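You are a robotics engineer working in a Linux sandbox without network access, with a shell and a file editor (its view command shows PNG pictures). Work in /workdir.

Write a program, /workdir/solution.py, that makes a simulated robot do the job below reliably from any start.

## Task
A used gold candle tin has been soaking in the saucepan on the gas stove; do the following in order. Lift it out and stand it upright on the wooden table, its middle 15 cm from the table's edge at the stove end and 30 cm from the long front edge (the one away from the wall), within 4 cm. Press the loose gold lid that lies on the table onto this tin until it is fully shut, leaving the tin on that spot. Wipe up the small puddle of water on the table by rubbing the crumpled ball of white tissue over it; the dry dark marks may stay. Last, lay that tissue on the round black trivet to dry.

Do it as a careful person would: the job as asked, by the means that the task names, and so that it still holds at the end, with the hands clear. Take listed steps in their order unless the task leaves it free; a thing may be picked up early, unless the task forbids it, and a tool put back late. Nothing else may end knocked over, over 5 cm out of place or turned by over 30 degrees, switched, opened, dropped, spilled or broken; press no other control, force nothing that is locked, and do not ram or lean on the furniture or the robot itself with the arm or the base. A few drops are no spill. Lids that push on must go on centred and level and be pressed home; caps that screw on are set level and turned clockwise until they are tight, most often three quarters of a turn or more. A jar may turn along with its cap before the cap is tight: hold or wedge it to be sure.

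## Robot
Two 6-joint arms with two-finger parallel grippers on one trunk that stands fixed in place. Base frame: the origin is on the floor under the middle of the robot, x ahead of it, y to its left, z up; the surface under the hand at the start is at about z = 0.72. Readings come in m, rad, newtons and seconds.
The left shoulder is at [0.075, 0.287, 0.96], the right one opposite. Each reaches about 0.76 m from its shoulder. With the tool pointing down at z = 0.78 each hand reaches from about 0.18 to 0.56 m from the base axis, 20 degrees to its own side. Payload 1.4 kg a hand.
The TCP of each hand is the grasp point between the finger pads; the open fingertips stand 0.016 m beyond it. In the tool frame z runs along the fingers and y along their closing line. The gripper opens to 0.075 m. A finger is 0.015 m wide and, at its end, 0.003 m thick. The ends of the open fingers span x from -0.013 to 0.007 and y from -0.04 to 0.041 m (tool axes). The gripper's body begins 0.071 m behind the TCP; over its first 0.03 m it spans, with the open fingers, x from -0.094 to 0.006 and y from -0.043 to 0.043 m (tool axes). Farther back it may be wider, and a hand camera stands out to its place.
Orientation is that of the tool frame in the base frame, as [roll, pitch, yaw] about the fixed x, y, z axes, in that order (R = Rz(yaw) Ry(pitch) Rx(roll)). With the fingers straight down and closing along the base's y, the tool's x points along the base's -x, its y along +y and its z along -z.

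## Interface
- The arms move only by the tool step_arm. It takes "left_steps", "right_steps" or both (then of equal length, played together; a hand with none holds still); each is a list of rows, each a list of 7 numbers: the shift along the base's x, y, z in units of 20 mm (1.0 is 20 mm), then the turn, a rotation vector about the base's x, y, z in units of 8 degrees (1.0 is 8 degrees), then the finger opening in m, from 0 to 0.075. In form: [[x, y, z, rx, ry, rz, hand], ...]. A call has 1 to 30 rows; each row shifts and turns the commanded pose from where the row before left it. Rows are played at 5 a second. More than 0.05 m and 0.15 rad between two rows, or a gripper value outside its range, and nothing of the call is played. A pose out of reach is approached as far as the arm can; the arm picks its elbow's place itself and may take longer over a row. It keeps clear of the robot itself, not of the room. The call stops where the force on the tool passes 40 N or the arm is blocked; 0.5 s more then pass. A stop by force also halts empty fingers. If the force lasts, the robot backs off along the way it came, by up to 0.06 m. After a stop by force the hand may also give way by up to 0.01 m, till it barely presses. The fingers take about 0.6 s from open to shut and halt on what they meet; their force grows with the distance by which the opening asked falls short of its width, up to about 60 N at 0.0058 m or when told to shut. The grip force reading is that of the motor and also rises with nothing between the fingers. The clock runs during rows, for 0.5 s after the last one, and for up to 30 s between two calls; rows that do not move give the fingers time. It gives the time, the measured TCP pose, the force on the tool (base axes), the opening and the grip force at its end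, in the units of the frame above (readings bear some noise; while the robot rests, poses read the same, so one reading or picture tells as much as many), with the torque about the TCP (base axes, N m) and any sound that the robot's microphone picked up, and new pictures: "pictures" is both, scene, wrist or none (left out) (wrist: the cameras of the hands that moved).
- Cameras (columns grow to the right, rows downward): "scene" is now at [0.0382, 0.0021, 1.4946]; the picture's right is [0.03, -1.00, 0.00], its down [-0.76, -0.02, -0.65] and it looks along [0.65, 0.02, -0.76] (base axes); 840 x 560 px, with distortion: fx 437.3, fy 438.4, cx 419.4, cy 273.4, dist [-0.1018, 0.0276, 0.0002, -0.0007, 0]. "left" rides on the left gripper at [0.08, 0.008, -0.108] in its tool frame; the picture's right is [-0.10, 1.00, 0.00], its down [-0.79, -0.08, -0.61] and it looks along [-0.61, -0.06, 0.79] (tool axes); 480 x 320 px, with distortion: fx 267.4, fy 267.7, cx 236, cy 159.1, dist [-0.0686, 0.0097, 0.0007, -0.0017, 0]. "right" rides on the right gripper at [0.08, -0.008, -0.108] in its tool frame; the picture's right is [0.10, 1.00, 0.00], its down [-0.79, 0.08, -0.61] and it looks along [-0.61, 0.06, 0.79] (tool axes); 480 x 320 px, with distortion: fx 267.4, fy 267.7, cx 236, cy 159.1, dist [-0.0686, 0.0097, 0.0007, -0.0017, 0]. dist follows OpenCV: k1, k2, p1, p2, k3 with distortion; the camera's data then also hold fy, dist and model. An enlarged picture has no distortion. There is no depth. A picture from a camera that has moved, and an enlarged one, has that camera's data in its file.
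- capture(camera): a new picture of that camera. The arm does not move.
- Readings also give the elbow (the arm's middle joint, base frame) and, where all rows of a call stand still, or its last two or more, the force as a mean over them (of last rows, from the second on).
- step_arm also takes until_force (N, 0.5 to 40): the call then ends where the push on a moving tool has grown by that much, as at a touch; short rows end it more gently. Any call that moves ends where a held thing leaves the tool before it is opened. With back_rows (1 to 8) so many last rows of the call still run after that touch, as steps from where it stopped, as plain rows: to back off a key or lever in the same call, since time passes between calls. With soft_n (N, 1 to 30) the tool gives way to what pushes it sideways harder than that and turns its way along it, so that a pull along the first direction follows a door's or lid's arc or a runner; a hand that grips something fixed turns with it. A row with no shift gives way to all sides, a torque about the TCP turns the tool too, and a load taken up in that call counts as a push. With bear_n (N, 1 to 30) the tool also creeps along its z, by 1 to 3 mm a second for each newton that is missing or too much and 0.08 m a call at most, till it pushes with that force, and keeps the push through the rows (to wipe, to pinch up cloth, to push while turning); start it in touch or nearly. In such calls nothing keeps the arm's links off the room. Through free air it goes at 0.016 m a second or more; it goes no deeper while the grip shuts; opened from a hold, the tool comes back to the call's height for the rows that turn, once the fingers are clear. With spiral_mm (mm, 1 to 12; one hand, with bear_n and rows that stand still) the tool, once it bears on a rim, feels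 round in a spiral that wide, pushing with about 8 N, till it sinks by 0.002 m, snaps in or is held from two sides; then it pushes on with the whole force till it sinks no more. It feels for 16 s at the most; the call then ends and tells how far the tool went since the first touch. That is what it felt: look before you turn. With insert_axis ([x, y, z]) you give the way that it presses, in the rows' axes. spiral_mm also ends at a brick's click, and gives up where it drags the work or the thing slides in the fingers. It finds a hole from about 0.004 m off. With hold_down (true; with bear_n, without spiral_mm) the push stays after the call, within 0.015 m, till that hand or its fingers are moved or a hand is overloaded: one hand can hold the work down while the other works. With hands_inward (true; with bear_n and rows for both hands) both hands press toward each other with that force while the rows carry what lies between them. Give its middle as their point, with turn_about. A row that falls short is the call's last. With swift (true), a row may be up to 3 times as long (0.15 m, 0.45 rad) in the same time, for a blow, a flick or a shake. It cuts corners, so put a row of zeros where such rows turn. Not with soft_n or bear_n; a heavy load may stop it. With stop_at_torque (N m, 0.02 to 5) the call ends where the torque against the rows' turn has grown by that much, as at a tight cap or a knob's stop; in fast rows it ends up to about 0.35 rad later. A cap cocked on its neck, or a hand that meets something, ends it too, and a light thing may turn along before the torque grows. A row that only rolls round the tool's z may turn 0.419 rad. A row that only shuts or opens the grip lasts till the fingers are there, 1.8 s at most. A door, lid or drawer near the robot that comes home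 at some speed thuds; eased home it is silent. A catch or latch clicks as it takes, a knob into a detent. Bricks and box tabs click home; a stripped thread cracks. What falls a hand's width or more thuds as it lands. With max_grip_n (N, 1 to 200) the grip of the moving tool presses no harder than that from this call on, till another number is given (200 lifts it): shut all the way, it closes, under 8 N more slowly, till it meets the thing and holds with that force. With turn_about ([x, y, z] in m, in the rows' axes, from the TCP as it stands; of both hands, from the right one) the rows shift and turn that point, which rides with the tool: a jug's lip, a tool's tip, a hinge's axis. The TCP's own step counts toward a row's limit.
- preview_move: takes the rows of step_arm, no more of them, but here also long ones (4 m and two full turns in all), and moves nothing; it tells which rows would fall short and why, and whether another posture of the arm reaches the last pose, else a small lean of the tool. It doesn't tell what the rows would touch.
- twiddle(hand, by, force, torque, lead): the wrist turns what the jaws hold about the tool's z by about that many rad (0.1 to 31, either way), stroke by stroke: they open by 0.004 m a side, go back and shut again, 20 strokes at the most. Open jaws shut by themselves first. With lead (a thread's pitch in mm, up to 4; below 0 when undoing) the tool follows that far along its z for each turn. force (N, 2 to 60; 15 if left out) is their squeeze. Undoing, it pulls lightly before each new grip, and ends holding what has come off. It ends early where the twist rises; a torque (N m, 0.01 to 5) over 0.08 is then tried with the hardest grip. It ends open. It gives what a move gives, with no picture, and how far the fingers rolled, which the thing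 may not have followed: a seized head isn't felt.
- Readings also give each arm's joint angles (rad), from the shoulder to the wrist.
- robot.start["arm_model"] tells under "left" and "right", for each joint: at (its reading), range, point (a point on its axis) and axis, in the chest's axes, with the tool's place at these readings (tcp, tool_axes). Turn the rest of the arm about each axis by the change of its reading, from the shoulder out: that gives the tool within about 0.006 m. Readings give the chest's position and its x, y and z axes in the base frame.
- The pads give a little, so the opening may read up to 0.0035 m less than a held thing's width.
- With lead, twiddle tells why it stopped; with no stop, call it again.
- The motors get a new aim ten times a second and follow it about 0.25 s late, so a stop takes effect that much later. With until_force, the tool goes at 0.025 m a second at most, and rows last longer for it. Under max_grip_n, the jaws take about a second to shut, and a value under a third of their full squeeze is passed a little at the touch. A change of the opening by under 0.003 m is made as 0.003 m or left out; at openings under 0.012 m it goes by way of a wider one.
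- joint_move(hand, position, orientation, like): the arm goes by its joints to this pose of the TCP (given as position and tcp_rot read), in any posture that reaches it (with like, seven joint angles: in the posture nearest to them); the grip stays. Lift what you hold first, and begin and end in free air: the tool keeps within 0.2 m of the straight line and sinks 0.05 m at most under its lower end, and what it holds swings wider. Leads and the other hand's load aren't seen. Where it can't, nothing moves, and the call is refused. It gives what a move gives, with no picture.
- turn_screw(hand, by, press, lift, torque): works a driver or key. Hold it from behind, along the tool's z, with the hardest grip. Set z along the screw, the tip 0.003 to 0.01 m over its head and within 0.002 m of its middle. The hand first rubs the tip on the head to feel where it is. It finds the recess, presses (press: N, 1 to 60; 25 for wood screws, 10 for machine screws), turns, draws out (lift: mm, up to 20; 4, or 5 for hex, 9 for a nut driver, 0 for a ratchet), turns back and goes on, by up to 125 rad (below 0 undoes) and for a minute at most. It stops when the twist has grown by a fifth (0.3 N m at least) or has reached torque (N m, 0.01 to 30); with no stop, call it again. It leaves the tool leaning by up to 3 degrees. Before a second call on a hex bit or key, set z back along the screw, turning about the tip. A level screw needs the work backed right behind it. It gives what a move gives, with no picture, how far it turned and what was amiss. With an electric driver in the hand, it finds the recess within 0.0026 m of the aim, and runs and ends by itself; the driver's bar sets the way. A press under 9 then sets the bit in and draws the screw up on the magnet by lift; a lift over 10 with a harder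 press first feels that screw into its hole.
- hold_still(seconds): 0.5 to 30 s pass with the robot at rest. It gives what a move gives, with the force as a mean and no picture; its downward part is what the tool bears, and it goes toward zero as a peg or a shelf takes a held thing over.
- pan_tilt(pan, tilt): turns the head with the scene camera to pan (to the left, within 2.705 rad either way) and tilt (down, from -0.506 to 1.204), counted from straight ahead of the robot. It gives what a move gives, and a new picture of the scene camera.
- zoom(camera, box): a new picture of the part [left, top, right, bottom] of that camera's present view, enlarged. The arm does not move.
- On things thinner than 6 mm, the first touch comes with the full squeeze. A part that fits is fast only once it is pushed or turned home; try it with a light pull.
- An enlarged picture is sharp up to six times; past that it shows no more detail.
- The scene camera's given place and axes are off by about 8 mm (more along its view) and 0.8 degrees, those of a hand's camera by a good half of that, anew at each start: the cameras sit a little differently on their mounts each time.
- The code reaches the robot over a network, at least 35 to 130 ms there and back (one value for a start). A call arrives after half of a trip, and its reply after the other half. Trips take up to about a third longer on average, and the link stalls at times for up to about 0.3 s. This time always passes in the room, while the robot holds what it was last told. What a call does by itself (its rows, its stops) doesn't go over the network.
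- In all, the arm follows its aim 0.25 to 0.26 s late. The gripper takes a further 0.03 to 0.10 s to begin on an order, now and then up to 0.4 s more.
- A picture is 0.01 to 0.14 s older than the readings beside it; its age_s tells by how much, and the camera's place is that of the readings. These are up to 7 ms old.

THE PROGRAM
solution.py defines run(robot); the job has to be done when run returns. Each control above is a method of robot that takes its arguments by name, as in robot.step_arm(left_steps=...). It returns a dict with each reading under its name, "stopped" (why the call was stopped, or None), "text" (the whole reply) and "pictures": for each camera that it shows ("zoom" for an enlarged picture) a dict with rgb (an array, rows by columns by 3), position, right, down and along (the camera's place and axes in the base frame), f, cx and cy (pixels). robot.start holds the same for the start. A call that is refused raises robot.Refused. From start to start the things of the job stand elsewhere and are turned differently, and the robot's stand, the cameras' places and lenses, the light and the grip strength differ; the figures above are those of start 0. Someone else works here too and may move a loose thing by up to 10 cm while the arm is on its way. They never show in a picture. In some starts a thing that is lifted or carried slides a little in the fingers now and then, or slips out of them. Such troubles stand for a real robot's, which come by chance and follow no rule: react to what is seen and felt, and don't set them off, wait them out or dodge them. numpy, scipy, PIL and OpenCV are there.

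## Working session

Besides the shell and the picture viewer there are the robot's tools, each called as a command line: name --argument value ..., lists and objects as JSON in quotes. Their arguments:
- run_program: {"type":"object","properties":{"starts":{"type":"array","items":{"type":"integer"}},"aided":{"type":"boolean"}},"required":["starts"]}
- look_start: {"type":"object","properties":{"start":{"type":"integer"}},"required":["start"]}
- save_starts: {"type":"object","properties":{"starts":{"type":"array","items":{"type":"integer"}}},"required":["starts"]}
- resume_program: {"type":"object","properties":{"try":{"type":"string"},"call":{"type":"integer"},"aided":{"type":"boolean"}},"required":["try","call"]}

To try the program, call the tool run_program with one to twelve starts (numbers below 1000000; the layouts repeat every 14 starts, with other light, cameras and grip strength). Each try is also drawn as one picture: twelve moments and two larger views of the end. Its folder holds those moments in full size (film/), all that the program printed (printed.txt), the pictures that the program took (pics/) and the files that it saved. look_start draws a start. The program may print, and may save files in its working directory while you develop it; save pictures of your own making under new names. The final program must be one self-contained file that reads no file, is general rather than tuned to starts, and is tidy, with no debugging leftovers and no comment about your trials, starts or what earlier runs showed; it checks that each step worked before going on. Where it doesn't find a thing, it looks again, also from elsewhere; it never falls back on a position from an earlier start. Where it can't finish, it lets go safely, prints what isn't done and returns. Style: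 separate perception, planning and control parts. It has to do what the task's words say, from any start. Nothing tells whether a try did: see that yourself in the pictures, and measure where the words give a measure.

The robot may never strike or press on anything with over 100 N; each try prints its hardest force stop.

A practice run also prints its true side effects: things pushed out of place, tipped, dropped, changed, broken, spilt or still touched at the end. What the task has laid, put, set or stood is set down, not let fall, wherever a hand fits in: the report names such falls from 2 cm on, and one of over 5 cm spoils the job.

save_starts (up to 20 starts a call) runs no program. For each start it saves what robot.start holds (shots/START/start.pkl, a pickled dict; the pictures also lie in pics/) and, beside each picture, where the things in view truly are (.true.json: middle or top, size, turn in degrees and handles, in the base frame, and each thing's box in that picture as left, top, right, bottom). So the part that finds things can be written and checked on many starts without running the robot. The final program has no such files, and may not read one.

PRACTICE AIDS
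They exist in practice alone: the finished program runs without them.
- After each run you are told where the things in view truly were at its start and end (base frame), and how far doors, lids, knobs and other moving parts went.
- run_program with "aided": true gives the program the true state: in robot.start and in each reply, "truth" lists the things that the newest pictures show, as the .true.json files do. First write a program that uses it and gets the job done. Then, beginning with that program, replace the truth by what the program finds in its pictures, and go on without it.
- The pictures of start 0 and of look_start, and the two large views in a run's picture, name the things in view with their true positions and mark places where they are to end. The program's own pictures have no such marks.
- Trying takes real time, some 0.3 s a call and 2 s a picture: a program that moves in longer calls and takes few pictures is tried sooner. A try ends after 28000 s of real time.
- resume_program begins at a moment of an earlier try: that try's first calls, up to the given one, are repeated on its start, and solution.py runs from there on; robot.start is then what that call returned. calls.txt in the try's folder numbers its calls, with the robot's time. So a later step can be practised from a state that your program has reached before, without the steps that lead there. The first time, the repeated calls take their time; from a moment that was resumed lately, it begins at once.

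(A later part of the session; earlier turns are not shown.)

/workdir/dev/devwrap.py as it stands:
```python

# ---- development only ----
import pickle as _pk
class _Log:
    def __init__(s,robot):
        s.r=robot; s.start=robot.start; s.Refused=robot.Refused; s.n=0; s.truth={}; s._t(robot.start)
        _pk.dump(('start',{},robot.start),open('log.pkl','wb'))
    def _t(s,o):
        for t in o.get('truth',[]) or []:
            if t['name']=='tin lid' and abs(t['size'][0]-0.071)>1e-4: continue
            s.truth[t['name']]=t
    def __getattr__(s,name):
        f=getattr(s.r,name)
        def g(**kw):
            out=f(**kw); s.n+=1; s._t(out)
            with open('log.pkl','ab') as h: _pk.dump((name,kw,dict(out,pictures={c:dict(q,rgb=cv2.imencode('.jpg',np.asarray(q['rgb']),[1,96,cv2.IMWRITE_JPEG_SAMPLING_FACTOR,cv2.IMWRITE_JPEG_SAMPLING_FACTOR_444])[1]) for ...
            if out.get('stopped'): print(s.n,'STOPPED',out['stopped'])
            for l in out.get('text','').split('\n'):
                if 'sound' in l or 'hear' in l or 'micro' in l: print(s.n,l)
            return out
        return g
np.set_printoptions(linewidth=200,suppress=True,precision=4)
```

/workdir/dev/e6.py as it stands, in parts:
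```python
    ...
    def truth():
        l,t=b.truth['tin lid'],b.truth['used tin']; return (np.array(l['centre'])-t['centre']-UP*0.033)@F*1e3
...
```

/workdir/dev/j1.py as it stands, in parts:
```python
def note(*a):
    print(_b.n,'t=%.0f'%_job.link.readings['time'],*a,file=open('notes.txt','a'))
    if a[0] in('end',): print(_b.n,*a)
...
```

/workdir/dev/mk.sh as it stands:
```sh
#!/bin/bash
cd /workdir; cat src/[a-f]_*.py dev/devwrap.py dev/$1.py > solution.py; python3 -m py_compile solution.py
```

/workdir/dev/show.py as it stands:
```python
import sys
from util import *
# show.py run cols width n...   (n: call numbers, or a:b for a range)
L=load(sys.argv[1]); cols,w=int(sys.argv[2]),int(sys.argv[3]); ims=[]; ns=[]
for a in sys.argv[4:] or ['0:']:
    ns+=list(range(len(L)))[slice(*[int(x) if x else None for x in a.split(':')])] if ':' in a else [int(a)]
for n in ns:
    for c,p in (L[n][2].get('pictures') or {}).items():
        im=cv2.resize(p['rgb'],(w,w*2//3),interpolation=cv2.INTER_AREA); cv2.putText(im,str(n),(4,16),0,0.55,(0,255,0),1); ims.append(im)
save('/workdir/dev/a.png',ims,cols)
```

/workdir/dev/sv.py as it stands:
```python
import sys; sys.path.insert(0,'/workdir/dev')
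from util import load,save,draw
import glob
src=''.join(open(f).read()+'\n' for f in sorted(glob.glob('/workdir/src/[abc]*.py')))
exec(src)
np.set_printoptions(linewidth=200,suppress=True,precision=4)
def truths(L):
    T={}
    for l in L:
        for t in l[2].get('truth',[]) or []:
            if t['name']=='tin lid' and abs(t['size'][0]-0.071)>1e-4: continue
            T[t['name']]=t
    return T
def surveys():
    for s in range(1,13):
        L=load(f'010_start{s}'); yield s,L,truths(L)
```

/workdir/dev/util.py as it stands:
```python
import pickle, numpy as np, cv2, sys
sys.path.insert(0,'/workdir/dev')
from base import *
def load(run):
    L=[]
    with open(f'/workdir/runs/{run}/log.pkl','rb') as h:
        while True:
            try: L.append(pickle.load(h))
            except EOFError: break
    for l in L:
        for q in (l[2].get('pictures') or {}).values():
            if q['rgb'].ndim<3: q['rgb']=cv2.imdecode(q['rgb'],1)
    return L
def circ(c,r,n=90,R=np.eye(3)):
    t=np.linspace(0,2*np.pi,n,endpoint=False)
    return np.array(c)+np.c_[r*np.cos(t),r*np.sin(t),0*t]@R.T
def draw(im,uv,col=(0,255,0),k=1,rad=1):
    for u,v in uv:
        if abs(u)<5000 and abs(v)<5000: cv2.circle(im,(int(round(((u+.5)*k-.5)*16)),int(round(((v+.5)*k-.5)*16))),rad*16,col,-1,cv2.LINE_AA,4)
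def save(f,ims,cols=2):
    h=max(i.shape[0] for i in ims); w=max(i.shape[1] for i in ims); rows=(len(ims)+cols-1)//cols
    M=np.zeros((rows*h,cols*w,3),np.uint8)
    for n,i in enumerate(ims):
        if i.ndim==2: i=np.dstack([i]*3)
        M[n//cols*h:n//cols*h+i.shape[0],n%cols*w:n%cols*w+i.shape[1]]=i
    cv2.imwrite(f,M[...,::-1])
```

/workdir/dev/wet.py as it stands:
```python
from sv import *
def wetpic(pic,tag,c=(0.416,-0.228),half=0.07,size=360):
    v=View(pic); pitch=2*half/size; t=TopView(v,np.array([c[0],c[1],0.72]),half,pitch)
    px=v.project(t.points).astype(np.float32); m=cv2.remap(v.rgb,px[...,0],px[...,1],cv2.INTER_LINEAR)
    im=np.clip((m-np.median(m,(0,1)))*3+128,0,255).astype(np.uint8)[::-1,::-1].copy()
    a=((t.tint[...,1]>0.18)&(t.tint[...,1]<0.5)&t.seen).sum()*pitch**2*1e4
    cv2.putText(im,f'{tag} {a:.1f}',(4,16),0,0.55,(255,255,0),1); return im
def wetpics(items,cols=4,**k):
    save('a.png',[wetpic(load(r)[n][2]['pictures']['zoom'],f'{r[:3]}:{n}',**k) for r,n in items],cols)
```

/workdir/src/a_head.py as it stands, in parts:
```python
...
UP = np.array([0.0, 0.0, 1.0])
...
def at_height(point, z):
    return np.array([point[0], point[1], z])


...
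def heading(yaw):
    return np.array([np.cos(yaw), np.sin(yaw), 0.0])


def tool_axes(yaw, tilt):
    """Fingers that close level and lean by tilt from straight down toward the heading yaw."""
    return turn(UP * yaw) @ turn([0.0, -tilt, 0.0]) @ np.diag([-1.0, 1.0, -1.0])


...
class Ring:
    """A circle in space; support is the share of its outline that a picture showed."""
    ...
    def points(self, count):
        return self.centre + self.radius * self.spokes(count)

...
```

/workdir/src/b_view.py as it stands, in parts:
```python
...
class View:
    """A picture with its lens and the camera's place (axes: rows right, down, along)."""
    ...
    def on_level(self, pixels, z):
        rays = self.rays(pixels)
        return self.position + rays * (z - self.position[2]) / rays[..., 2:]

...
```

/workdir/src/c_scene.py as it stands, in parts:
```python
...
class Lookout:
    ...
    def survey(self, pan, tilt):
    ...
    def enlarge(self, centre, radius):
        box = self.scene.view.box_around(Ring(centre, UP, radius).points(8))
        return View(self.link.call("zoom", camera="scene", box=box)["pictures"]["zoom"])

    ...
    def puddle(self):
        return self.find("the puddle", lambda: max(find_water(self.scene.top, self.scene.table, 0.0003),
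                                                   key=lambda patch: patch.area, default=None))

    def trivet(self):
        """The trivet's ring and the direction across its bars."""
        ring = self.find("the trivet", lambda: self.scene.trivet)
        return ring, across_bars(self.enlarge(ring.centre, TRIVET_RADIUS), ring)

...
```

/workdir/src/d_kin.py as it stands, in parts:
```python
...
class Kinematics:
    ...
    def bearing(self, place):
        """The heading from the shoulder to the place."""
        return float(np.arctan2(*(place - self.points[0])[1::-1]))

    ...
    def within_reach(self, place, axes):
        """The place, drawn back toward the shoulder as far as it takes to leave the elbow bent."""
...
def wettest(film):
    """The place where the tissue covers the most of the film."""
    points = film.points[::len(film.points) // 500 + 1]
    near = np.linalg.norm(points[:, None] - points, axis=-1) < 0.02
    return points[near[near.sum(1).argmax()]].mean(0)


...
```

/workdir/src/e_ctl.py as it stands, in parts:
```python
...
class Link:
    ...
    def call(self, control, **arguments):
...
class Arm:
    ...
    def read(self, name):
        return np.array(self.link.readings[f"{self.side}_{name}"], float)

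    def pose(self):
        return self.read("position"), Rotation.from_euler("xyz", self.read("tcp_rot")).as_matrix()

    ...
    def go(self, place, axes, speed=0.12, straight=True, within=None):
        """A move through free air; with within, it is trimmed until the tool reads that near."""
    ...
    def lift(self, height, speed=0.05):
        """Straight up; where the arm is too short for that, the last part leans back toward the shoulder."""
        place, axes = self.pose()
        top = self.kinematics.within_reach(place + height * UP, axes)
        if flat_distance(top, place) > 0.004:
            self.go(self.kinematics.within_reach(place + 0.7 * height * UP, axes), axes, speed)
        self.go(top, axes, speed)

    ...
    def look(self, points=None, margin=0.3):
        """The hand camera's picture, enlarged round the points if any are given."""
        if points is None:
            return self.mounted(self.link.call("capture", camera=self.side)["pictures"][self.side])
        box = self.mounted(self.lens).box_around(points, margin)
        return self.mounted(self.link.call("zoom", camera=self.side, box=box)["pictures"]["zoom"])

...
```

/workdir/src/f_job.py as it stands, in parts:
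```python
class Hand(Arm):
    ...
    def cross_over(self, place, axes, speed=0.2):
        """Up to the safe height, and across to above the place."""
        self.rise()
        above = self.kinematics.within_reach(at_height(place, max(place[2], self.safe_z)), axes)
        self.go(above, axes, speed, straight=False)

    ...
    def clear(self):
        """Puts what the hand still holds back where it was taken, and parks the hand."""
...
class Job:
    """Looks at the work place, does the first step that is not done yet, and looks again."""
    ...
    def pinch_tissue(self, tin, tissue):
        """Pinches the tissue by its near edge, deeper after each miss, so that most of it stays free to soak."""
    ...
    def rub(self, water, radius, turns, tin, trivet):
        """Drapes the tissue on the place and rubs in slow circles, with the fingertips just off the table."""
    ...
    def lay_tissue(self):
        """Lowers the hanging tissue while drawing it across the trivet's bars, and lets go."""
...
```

```bash
cd /workdir; for s in 29 36 37 40; do echo == $s; grep " film " runs/028_start$s/notes.txt | awk '{printf $4" "}'; echo; awk '/ tissue \[/{f=1} f' runs/028_start$s/notes.txt | cut -c1-130 | sed -n '5,12p'; done; tail -22 runs/028_start37/notes.txt | head -9 | cut -c1-150; cd dev; cat > t4.py <<'E'
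from wet import *
ims=[]
for r in sys.argv[2:]:
    L=load(r); ns=[int(l.split()[0]) for l in open(f'../runs/{r}/notes.txt') if ' film ' in l]
    ns=[ns[min(int(k),len(ns)-1)] for k in sys.argv[1].split(',')]
    ims+=[wetpic(L[n][2]['pictures']['zoom'],f'{r[-3:]} {n}',c=View(L[n][2]['pictures']['zoom']).on_level(View(L[n][2]['pictures']['zoom']).size/2,.72)+[0.03,0,0],half=0.1,size=380) for n in ns]
save('a.png',ims,len(ns) if len(ns)>1 else 5)
E
python3 t4.py 0,1,3,5,8 028_start29 028_start36 028_start37 028_start40
```

```text
== 29
14.9 15.0 15.5 15.9 17.2 17.3 19.3 21.4 22.1 
130 t=201   pinched [ 0.6654 -0.1294  0.7282] [  7.2   1.1 -10.3] 0.0016
141 t=218   rub [0. 0. 0.] aside -12 offset [-0.0028 -0.0182 -0.0028]
142 t=218     tissue-tcp [30. -1. -4.] -aim [ 3. -1. 13.] open 0.38 z 0.7343 0.0016
149 t=254     tissue-tcp [ 27.  -9. -10.] -aim [17. -1. 12.] open 0.32 z 0.7389 0.0016
152 t=258 film 14.9 of 12.2
156 t=264   rub [ 5. 11. -0.] aside -9 offset [-0.0028 -0.0182 -0.0028]
157 t=264     tissue-tcp [30.  4. -9.] -aim [ 4.  3. 16.] open 0.25 z 0.7423 0.0016
161 t=279     tissue-tcp [26. -0. -8.] -aim [15.  3. 13.] open 0.21 z 0.7381 0.0016
== 36
17.7 19.3 17.5 15.9 16.5 16.3 17.1 16.7 18.0 
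146 t=207   pinched [ 0.6318 -0.1601  0.7367] [ 3.9  1.8 -7.3] 0.0018
157 t=223   rub [0. 0. 0.] aside -11 offset [-0.0014  0.012  -0.0014]
158 t=223     tissue-tcp [30. -8. -5.] -aim [ 3. -8. 12.] open 0.25 z 0.7357 0.0018
165 t=259     tissue-tcp [ 28. -11.  -9.] -aim [17. -2. 12.] open 0.23 z 0.7402 0.0018
168 t=263 film 17.7 of 13.1
172 t=270   rub [ 7. 19. -0.] aside 0 offset [-0.0014  0.012  -0.0014]
173 t=270     tissue-tcp [ 33.  -1. -12.] -aim [ 5.  0. 13.] open 0.2 z 0.7441 0.0018
177 t=284     tissue-tcp [ 30.   2. -10.] -aim [14. -1. 10.] open 0.21 z 0.7388 0.0018
== 37
13.6 16.1 14.2 19.4 20.9 21.0 21.1 20.0 20.4 
137 t=206   pinched [ 0.6301 -0.1623  0.7381] [ 1.1  0.7 -4.7] 0.0018
148 t=223   rub [0. 0. 0.] aside -20 offset [ 0.0071 -0.0049 -0.0014]
149 t=223     tissue-tcp [ 30. -18.  -9.] -aim [  4. -17.   8.] open 0.48 z 0.7357 0.0018
156 t=259     tissue-tcp [ 28.  -1. -13.] -aim [19. 15.  8.] open 0.43 z 0.7397 0.0018
159 t=263 film 13.6 of 12.4
163 t=270   rub [24. 22. -0.] aside 0 offset [ 0.0071 -0.0049 -0.0014]
164 t=270     tissue-tcp [ 31.  -1. -13.] -aim [ 4. -1. 12.] open 0.23 z 0.7437 0.0018
168 t=285     tissue-tcp [ 28.   4. -10.] -aim [15.  0.  9.] open 0.22 z 0.7384 0.0018
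== 40
15.3 16.9 13.8 16.0 19.5 19.9 14.6 15.9 17.2 
150 t=215   pinched [ 0.6753 -0.1229  0.7403] [ 6.8  1.5 -5.5] 0.0015
161 t=231   rub [0. 0. 0.] aside -19 offset [ 0.0059 -0.0059  0.0002]
162 t=231     tissue-tcp [ 24. -12. -11.] -aim [  0. -11.   6.] open 0.45 z 0.7373 0.0015
169 t=266     tissue-tcp [ 26.  -8. -14.] -aim [17.  5.  8.] open 0.33 z 0.742 0.0015
172 t=270 film 15.3 of 12.4
176 t=276   rub [20. 26. -0.] aside 0 offset [ 0.0059 -0.0059  0.0002]
177 t=276     tissue-tcp [ 27.  -3. -17.] -aim [-1. -4.  9.] open 0.3 z 0.7462 0.0015
181 t=291     tissue-tcp [ 23.  -6. -14.] -aim [ 10. -13.   8.] open 0.28 z 0.7418 0.0015
283 t=513 tissue [ 0.5421 -0.3541  0.73  ] 9 trivet [ 0.592 -0.31   0.738]
283 t=513 plan [ 34.     -16.4276] edge [-0.0196  0.0058 -0.    ] offset [ 0.0071 -0.0049 -0.0014]
286 t=522   tissue seen [46.9 59.8]
286 t=522 Setback the tissue is not where the hand expects it
290 t=529 tin lidded tin [ 0.4482 -0.0931  0.776 ] 0.96 spot [ 0.4451 -0.0868  0.72  ] off 0.007
294 t=533 tissue [ 0.5421 -0.354   0.73  ] 9 trivet [ 0.592 -0.31   0.738]
294 t=533 plan [ 34.     -16.4183] edge [-0.0196  0.0058 -0.    ] offset [ 0.0071 -0.0049 -0.0014]
297 t=542   tissue seen [47.  59.9]
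297 t=542 Setback the tissue is not where the hand expects it
```

View /workdir/dev/a.png

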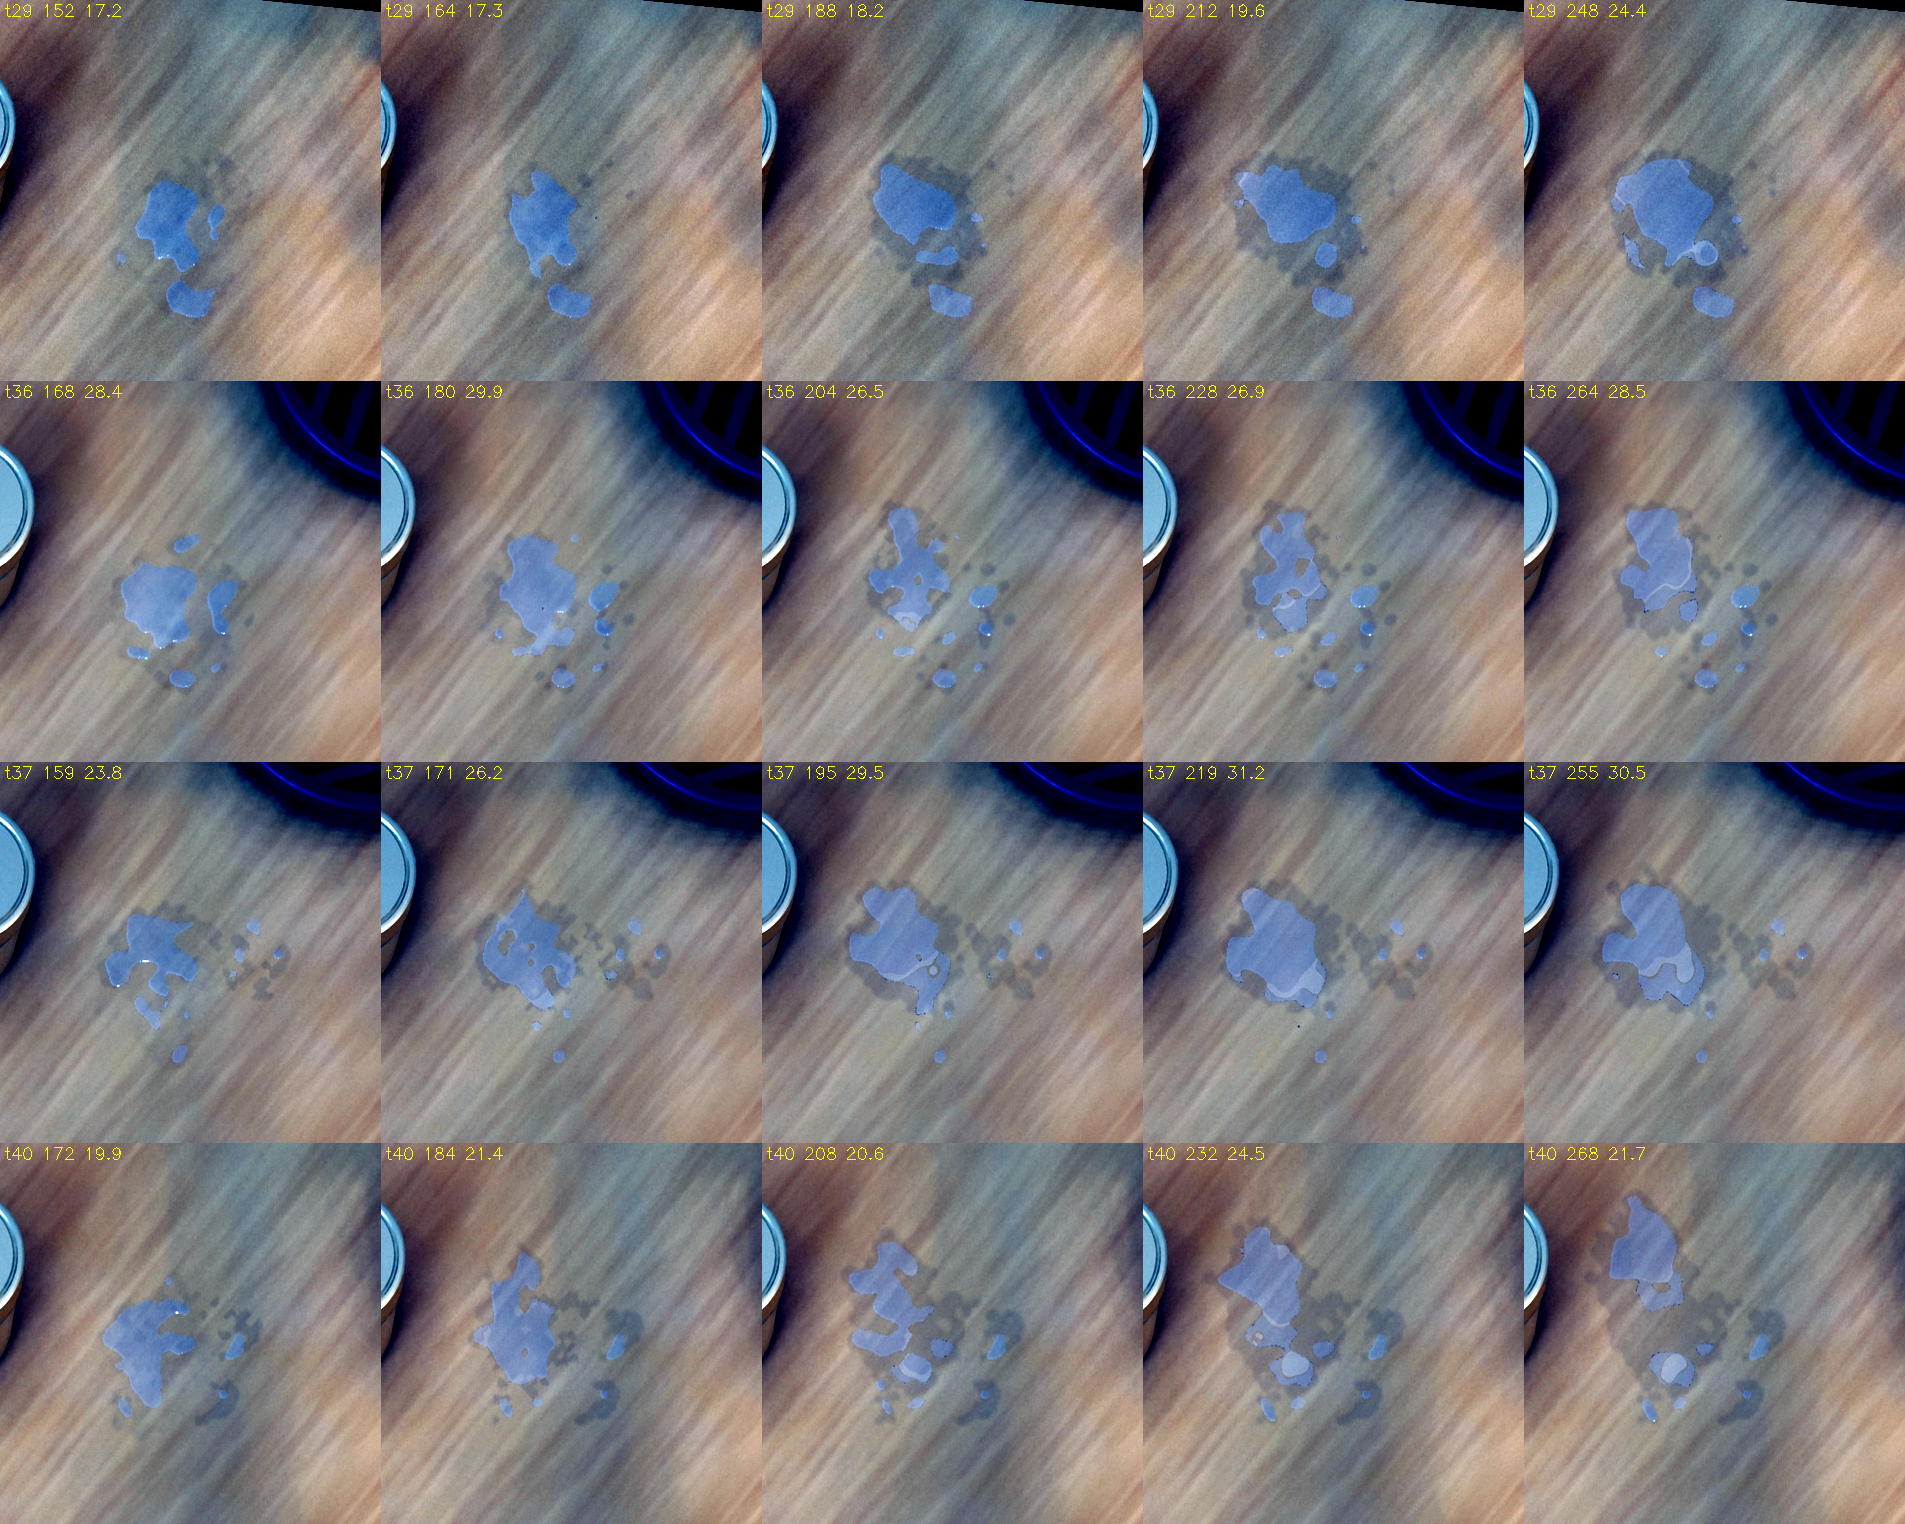

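```bash
cd /workdir/dev; cat > t5.py <<'E'
from wet import *
ims=[]
for r in ('028_start29','028_start37','028_start40'):
    L=load(r); ns=[int(l.split()[0]) for l in open(f'../runs/{r}/notes.txt') if ' film ' in l]
    hs=[n for n,l in enumerate(L) if n>ns[0]-15 and 'right' in (l[2].get('pictures') or {})]
    ims+=[cv2.resize(L[n][2]['pictures']['right']['rgb'][60:220,120:360],(480,320),interpolation=cv2.INTER_CUBIC) for n in (hs[0],hs[2])]
    zs=[n for n,l in enumerate(L) if l[0]=='zoom']
    ims+=[cv2.resize(L[n][2]['pictures']['zoom']['rgb'],(480,320),interpolation=cv2.INTER_AREA) for n in (ns[-1],zs[-1])]
L=load('028_start40'); ns=[int(l.split()[0]) for l in open(f'../runs/028_start40/notes.txt') if ' film ' in l]
for n in ns[:8]:
    p=L[n][2]['pictures']['zoom']; v=View(p); ims.append(np.rot90(wetpic(p,str(n),c=v.on_level(v.size/2,.72)+[0.04,0.025,0],half=0.07,size=480)[:,80:400]))
save('a.png',ims,4)
E
python3 t5.py
```

```text
(no output)
```

View /workdir/dev/a.png

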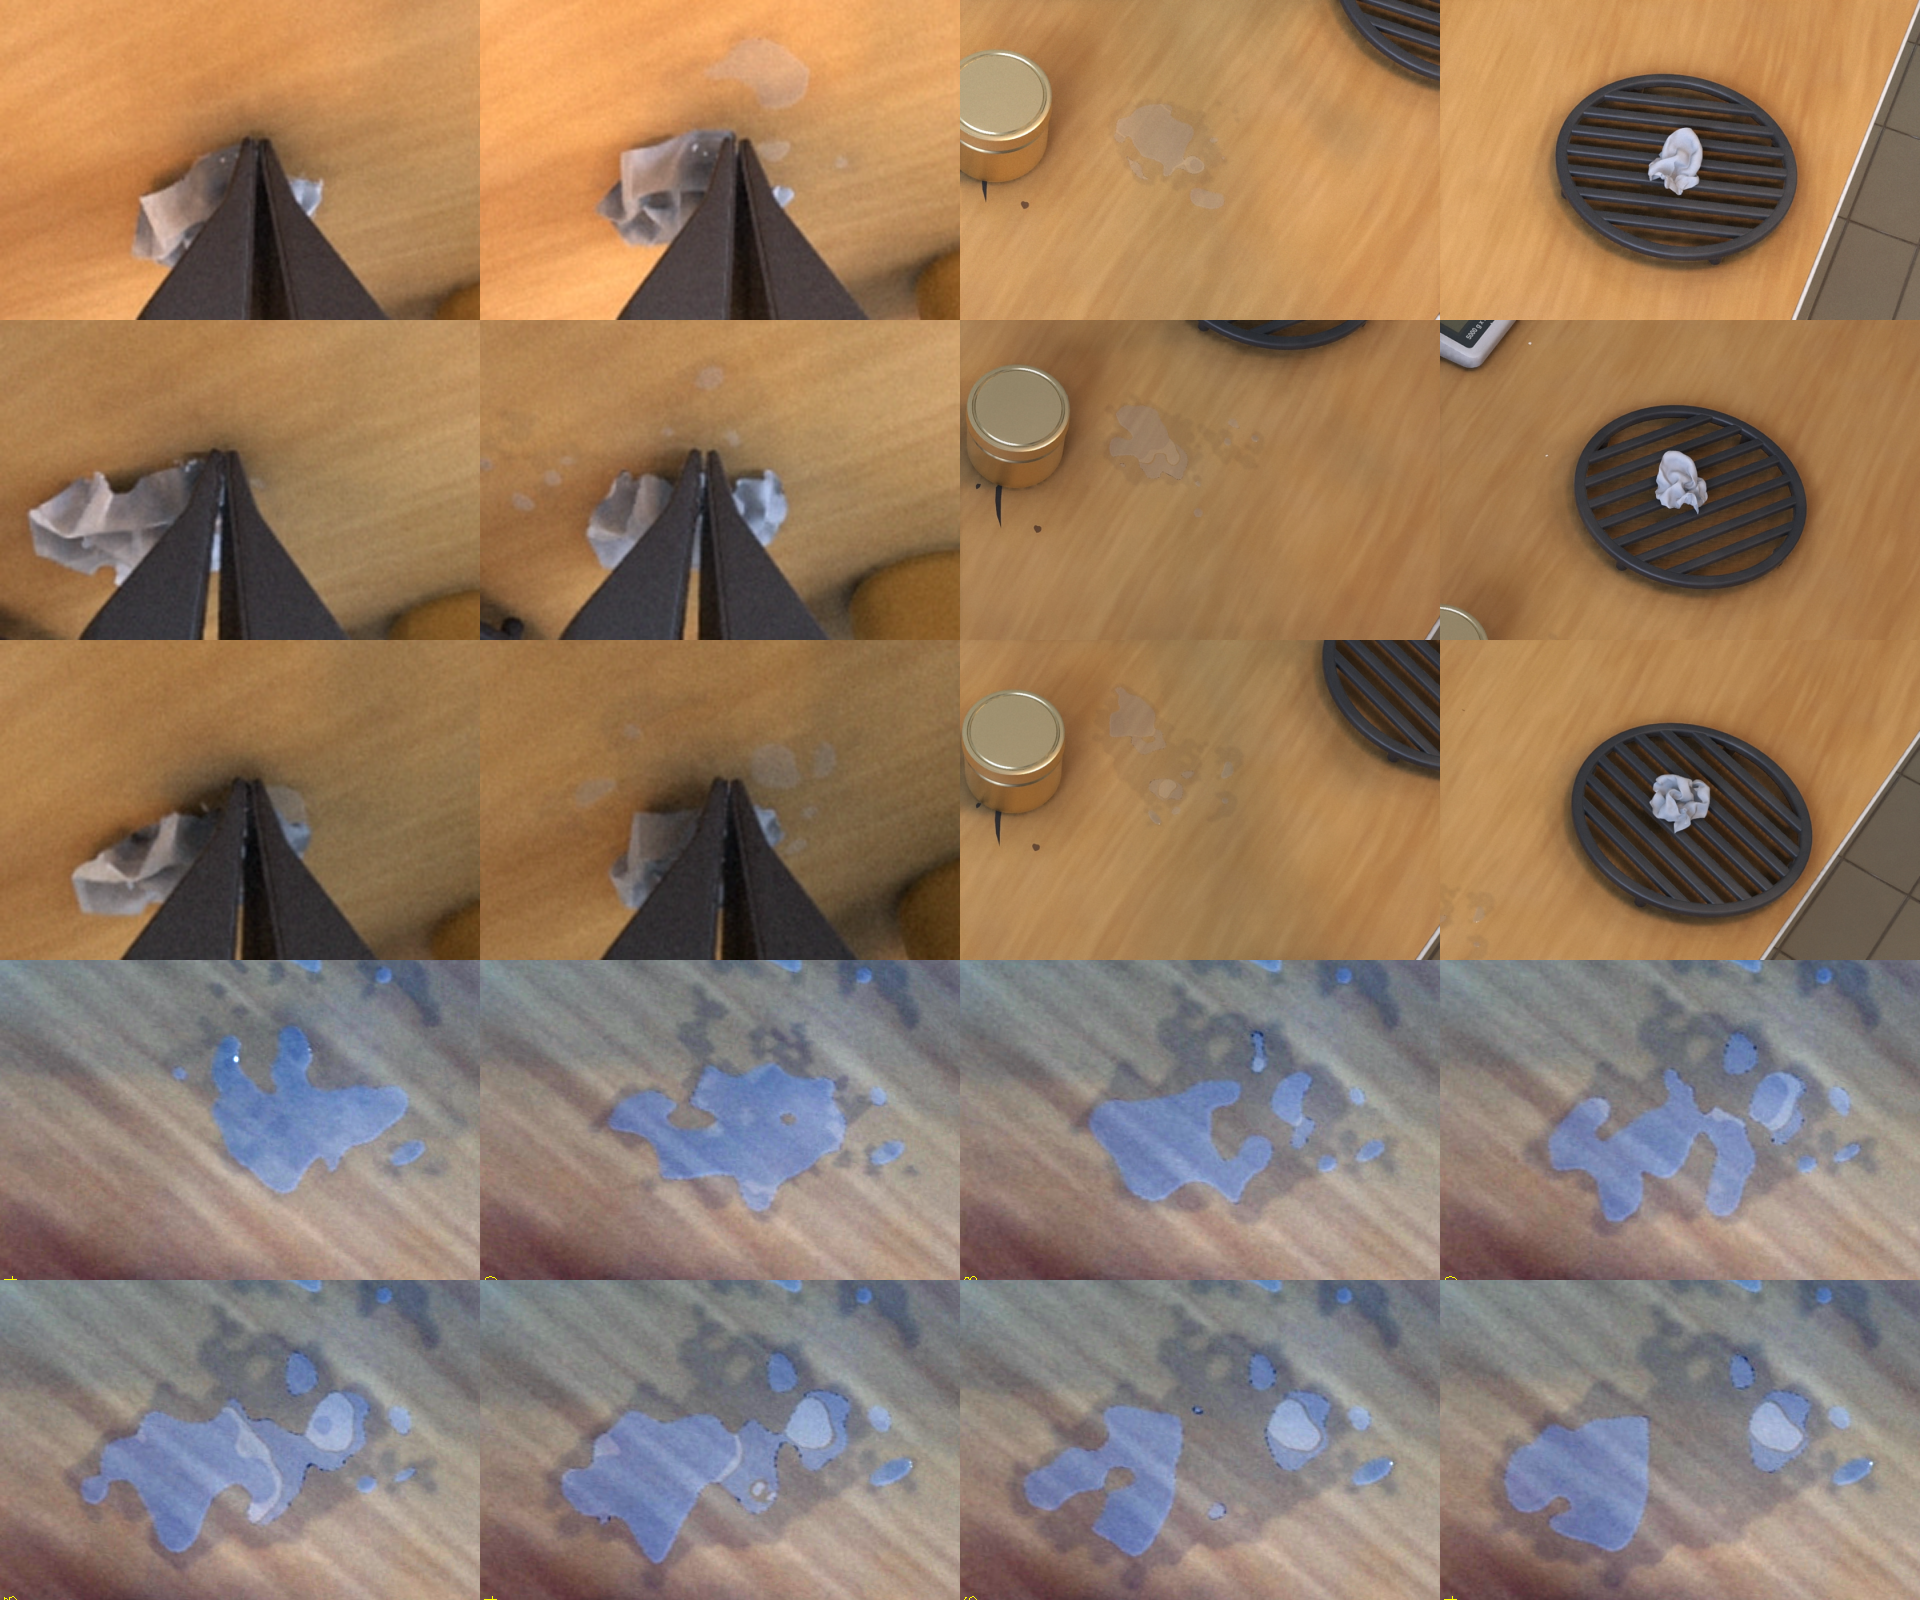

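```bash
cd /workdir && cat > dev/j4.py <<'E'
exec(open('/workdir/dev/j1.py').read())
import os
def run(robot):
    global _b,_job
    _b=_Log(robot); job=_job=Job(_b); start=int(os.getcwd().split('start')[-1])
    hand=job.right; job.left.clear(); hand.clear(); lo=job.lookout; lo.survey(*lo.HEAD_POSES[0]); r=np.radians
    tissue=lo.tissue(lo.scene.table.spot); water=job.puddle=lo.puddle(); trivet,across=lo.trivet()
    hand.offset=at_height(np.array(_b.truth['crumpled tissue']['centre'])-tissue.centre,-0.006)
    tin=Ring(lo.scene.table.spot+0.056*UP,UP,0.036)
    job.pinch_tissue(tin,tissue)
    yaw=hand.kinematics.bearing(water.centre); H=heading(yaw); D=lo.scene.table.spot+[0.02,0,0]; tin=Ring(np.array([0.6,0.1,0.77]),UP,0.03)
    def film(P,tag):
        hand.cross_over(water.centre + 0.16 * heading(yaw - 1.2), tool_axes(yaw,r(12))); f=lo.film(P,tin); note('film',tag,round(f.area*1e4,1)); return f
    def colour():
        p,a=hand.pose(); hand.look(Ring(p-0.03*UP,UP,0.04).points(8)); lo.enlarge(p-0.03*UP,0.05)
    if start==32:
        P=lo.scene.pan.rim.centre+hand.offset+[0.015,-0.055,0]; ax=tool_axes(hand.kinematics.bearing(P),r(36))
        P=at_height(lo.scene.pan.rim.centre+hand.offset,0.93)+0.058*heading(hand.kinematics.bearing(P)+r(90))-0.03*heading(hand.kinematics.bearing(P))
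        hand.go(np.array([0.45,-0.15,0.95]),tool_axes(0.3,r(36)),straight=False); hand.go(hand.kinematics.within_reach(P,ax),ax,straight=False); colour()
        for z in (0.83,0.81,0.795):
            hand.go(at_height(P,z),ax,0.04); job.link.call('hold_still',seconds=6); colour()
        hand.lift(0.135); colour(); job.link.call('hold_still',seconds=5); colour()
        hand.go(at_height(D,0.93),tool_axes(0.3,r(25)),straight=False)
    else:
        job.rub(water.centre,0.017,7,tin,trivet); f=film(water.centre,'W')
        job.rub(wettest(f),0.015,3,tin,trivet); f=film(water.centre,'W')
    job.rub(D,0.03,2,tin,trivet); film(D,'D'); colour()
    if start==32:
        job.rub(water.centre,0.015,3,tin,trivet); f=film(water.centre,'W')
    else:
        job.rub(wettest(f),0.015,3,tin,trivet); f=film(water.centre,'W')
    job.trivet=trivet; job.lay_tissue(); hand.clear(); lo.trivet()
E
dev/mk.sh j4
```

```text
(no output)
```

run_program --starts '[32,18]' --aided true

```text
start 32: the program ran to its end; ended at 175 s after 92 calls; force stops 0; side effects: none; picture: runs/029_start32/film.png
truly, at the start (base frame, m): used tin middle [0.389, 0.233, 0.775], turned -45.0 degrees; table middle top [0.601, -0.177, 0.72], turned -45.0 degrees; crumpled tissue middle [0.658, -0.157, 0.729], its own corners [[0.613, -0.15, 0.726], [0.663, -0.19, 0.72], [0.699, -0.158, 0.72], [0.656, -0.124, 0.721]], 61% lying open; trivet top [0.6, -0.442, 0.738], turned -18.0 degrees; saucepan middle [0.431, 0.176, 0.785], turned -57.0 degrees; gas knob middle [0.272, 0.213, 0.644], turned to -0.0 degrees (shut 0.0, open -120.0); tin lid middle [0.58, -0.042, 0.726], turned -45.0 degrees
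truly, at the end (base frame, m): used tin middle [0.388, 0.233, 0.775], turned -45.0 degrees; table middle top [0.601, -0.177, 0.72], turned -45.0 degrees; crumpled tissue middle [0.61, -0.439, 0.75], its own corners [[0.587, -0.431, 0.758], [0.599, -0.458, 0.755], [0.621, -0.444, 0.738], [0.627, -0.419, 0.739]], 23% lying open; trivet top [0.6, -0.442, 0.738], turned -18.0 degrees; saucepan middle [0.431, 0.176, 0.785], turned -57.0 degrees; gas knob middle [0.272, 0.213, 0.644], turned to -0.0 degrees (shut 0.0, open -120.0)
truly, parts that move: gas knob turns from 0 (shut) to -120 (open) degrees: -0 at the start, -0 to -0 on the way, -0 at the end; scale power button slides from 0 (shut) to 1 (open) mm: -0 at the start, -0 to -0 on the way, -0 at the end; scale tare button slides from 0 (shut) to 1 (open) mm: -0 at the start, -0 to -0 on the way, -0 at the end; scale light button slides from 0 (shut) to 1 (open) mm: -0 at the start, -0 to -0 on the way, -0 at the end; lighter button slides from 0 (shut) to 4 (open) mm: -0 at the start, -0 to -0 on the way, -0 at the end; notebook cover turns from 0 (shut) to 178 (open) degrees: -0 at the start, -0 to -0 on the way, -0 at the end

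start 18: the program ran to its end; ended at 199 s after 96 calls; force stops 0; side effects: none; picture: runs/029_start18/film.png
truly, at the start (base frame, m): used tin middle [0.389, 0.234, 0.775], turned -45.0 degrees; table middle top [0.601, -0.177, 0.72], turned -45.0 degrees; crumpled tissue middle [0.658, -0.156, 0.729], its own corners [[0.613, -0.15, 0.726], [0.663, -0.19, 0.72], [0.699, -0.158, 0.72], [0.656, -0.124, 0.721]], 61% lying open; trivet top [0.601, -0.442, 0.738], turned -17.0 degrees; saucepan middle [0.431, 0.176, 0.785], turned -57.0 degrees; gas knob middle [0.272, 0.213, 0.644], turned to -0.0 degrees (shut 0.0, open -120.0); tin lid middle [0.58, -0.042, 0.726], turned -45.0 degrees; pen cap middle [0.623, 0.198, 0.724], turned -108.0 degrees; bottle cap middle [0.691, 0.158, 0.772], turned -37.0 degrees; tin lid middle [0.677, 0.226, 0.769], turned -47.0 degrees; tin lid middle [0.704, 0.104, 0.769], turned -51.0 degrees; fineliner pen middle [0.66, 0.188, 0.724], turned -108.0 degrees; oil bottle middle [0.691, 0.158, 0.749], turned -37.0 degrees; candle tin middle [0.677, 0.226, 0.747], turned -47.0 degrees; tin lid middle [0.701, 0.036, 0.751], turned -43.0 degrees; bottle cap middle [0.716, 0.165, 0.772], turned 75.0 degrees
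truly, at the end (base frame, m): used tin middle [0.389, 0.234, 0.775], turned -45.0 degrees; table middle top [0.601, -0.177, 0.72], turned -45.0 degrees; crumpled tissue middle [0.603, -0.444, 0.744], its own corners [[0.579, -0.461, 0.748], [0.592, -0.427, 0.742], [0.616, -0.417, 0.749], [0.616, -0.465, 0.738]], 30% lying open; trivet top [0.601, -0.442, 0.738], turned -17.0 degrees; saucepan middle [0.431, 0.176, 0.785], turned -57.0 degrees; gas knob middle [0.272, 0.213, 0.644], turned to -0.0 degrees (shut 0.0, open -120.0)
truly, parts that move: gas knob turns from 0 (shut) to -120 (open) degrees: -0 at the start, -0 to -0 on the way, -0 at the end; scale power button slides from 0 (shut) to 1 (open) mm: -0 at the start, -0 to -0 on the way, -0 at the end; scale tare button slides from 0 (shut) to 1 (open) mm: -0 at the start, -0 to -0 on the way, -0 at the end; lighter button slides from 0 (shut) to 4 (open) mm: -0 at the start, -0 to -0 on the way, -0 at the end; scale light button slides from 0 (shut) to 1 (open) mm: -0 at the start, -0 to -0 on the way, -0 at the end; notebook cover turns from 0 (shut) to 178 (open) degrees: -0 at the start, -0 to -0 on the way, -0 at the end
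```

```bash
cd /workdir; grep " film " runs/029_start*/notes.txt; cd dev; python3 show.py 029_start32 6 320 22:;  cp a.png b.png; python3 show.py 029_start18 6 320 30:; python3 -c "
import cv2,numpy as np; cv2.imwrite('a.png',np.vstack([cv2.imread('b.png'),cv2.imread('a.png')]))"
```

```text
runs/029_start18/notes.txt:44 t=96 film W 14.0
runs/029_start18/notes.txt:56 t=121 film W 12.0
runs/029_start18/notes.txt:68 t=150 film D 12.2
runs/029_start18/notes.txt:82 t=176 film W 12.3
runs/029_start32/notes.txt:65 t=127 film D 4.6
runs/029_start32/notes.txt:79 t=153 film W 16.9
```

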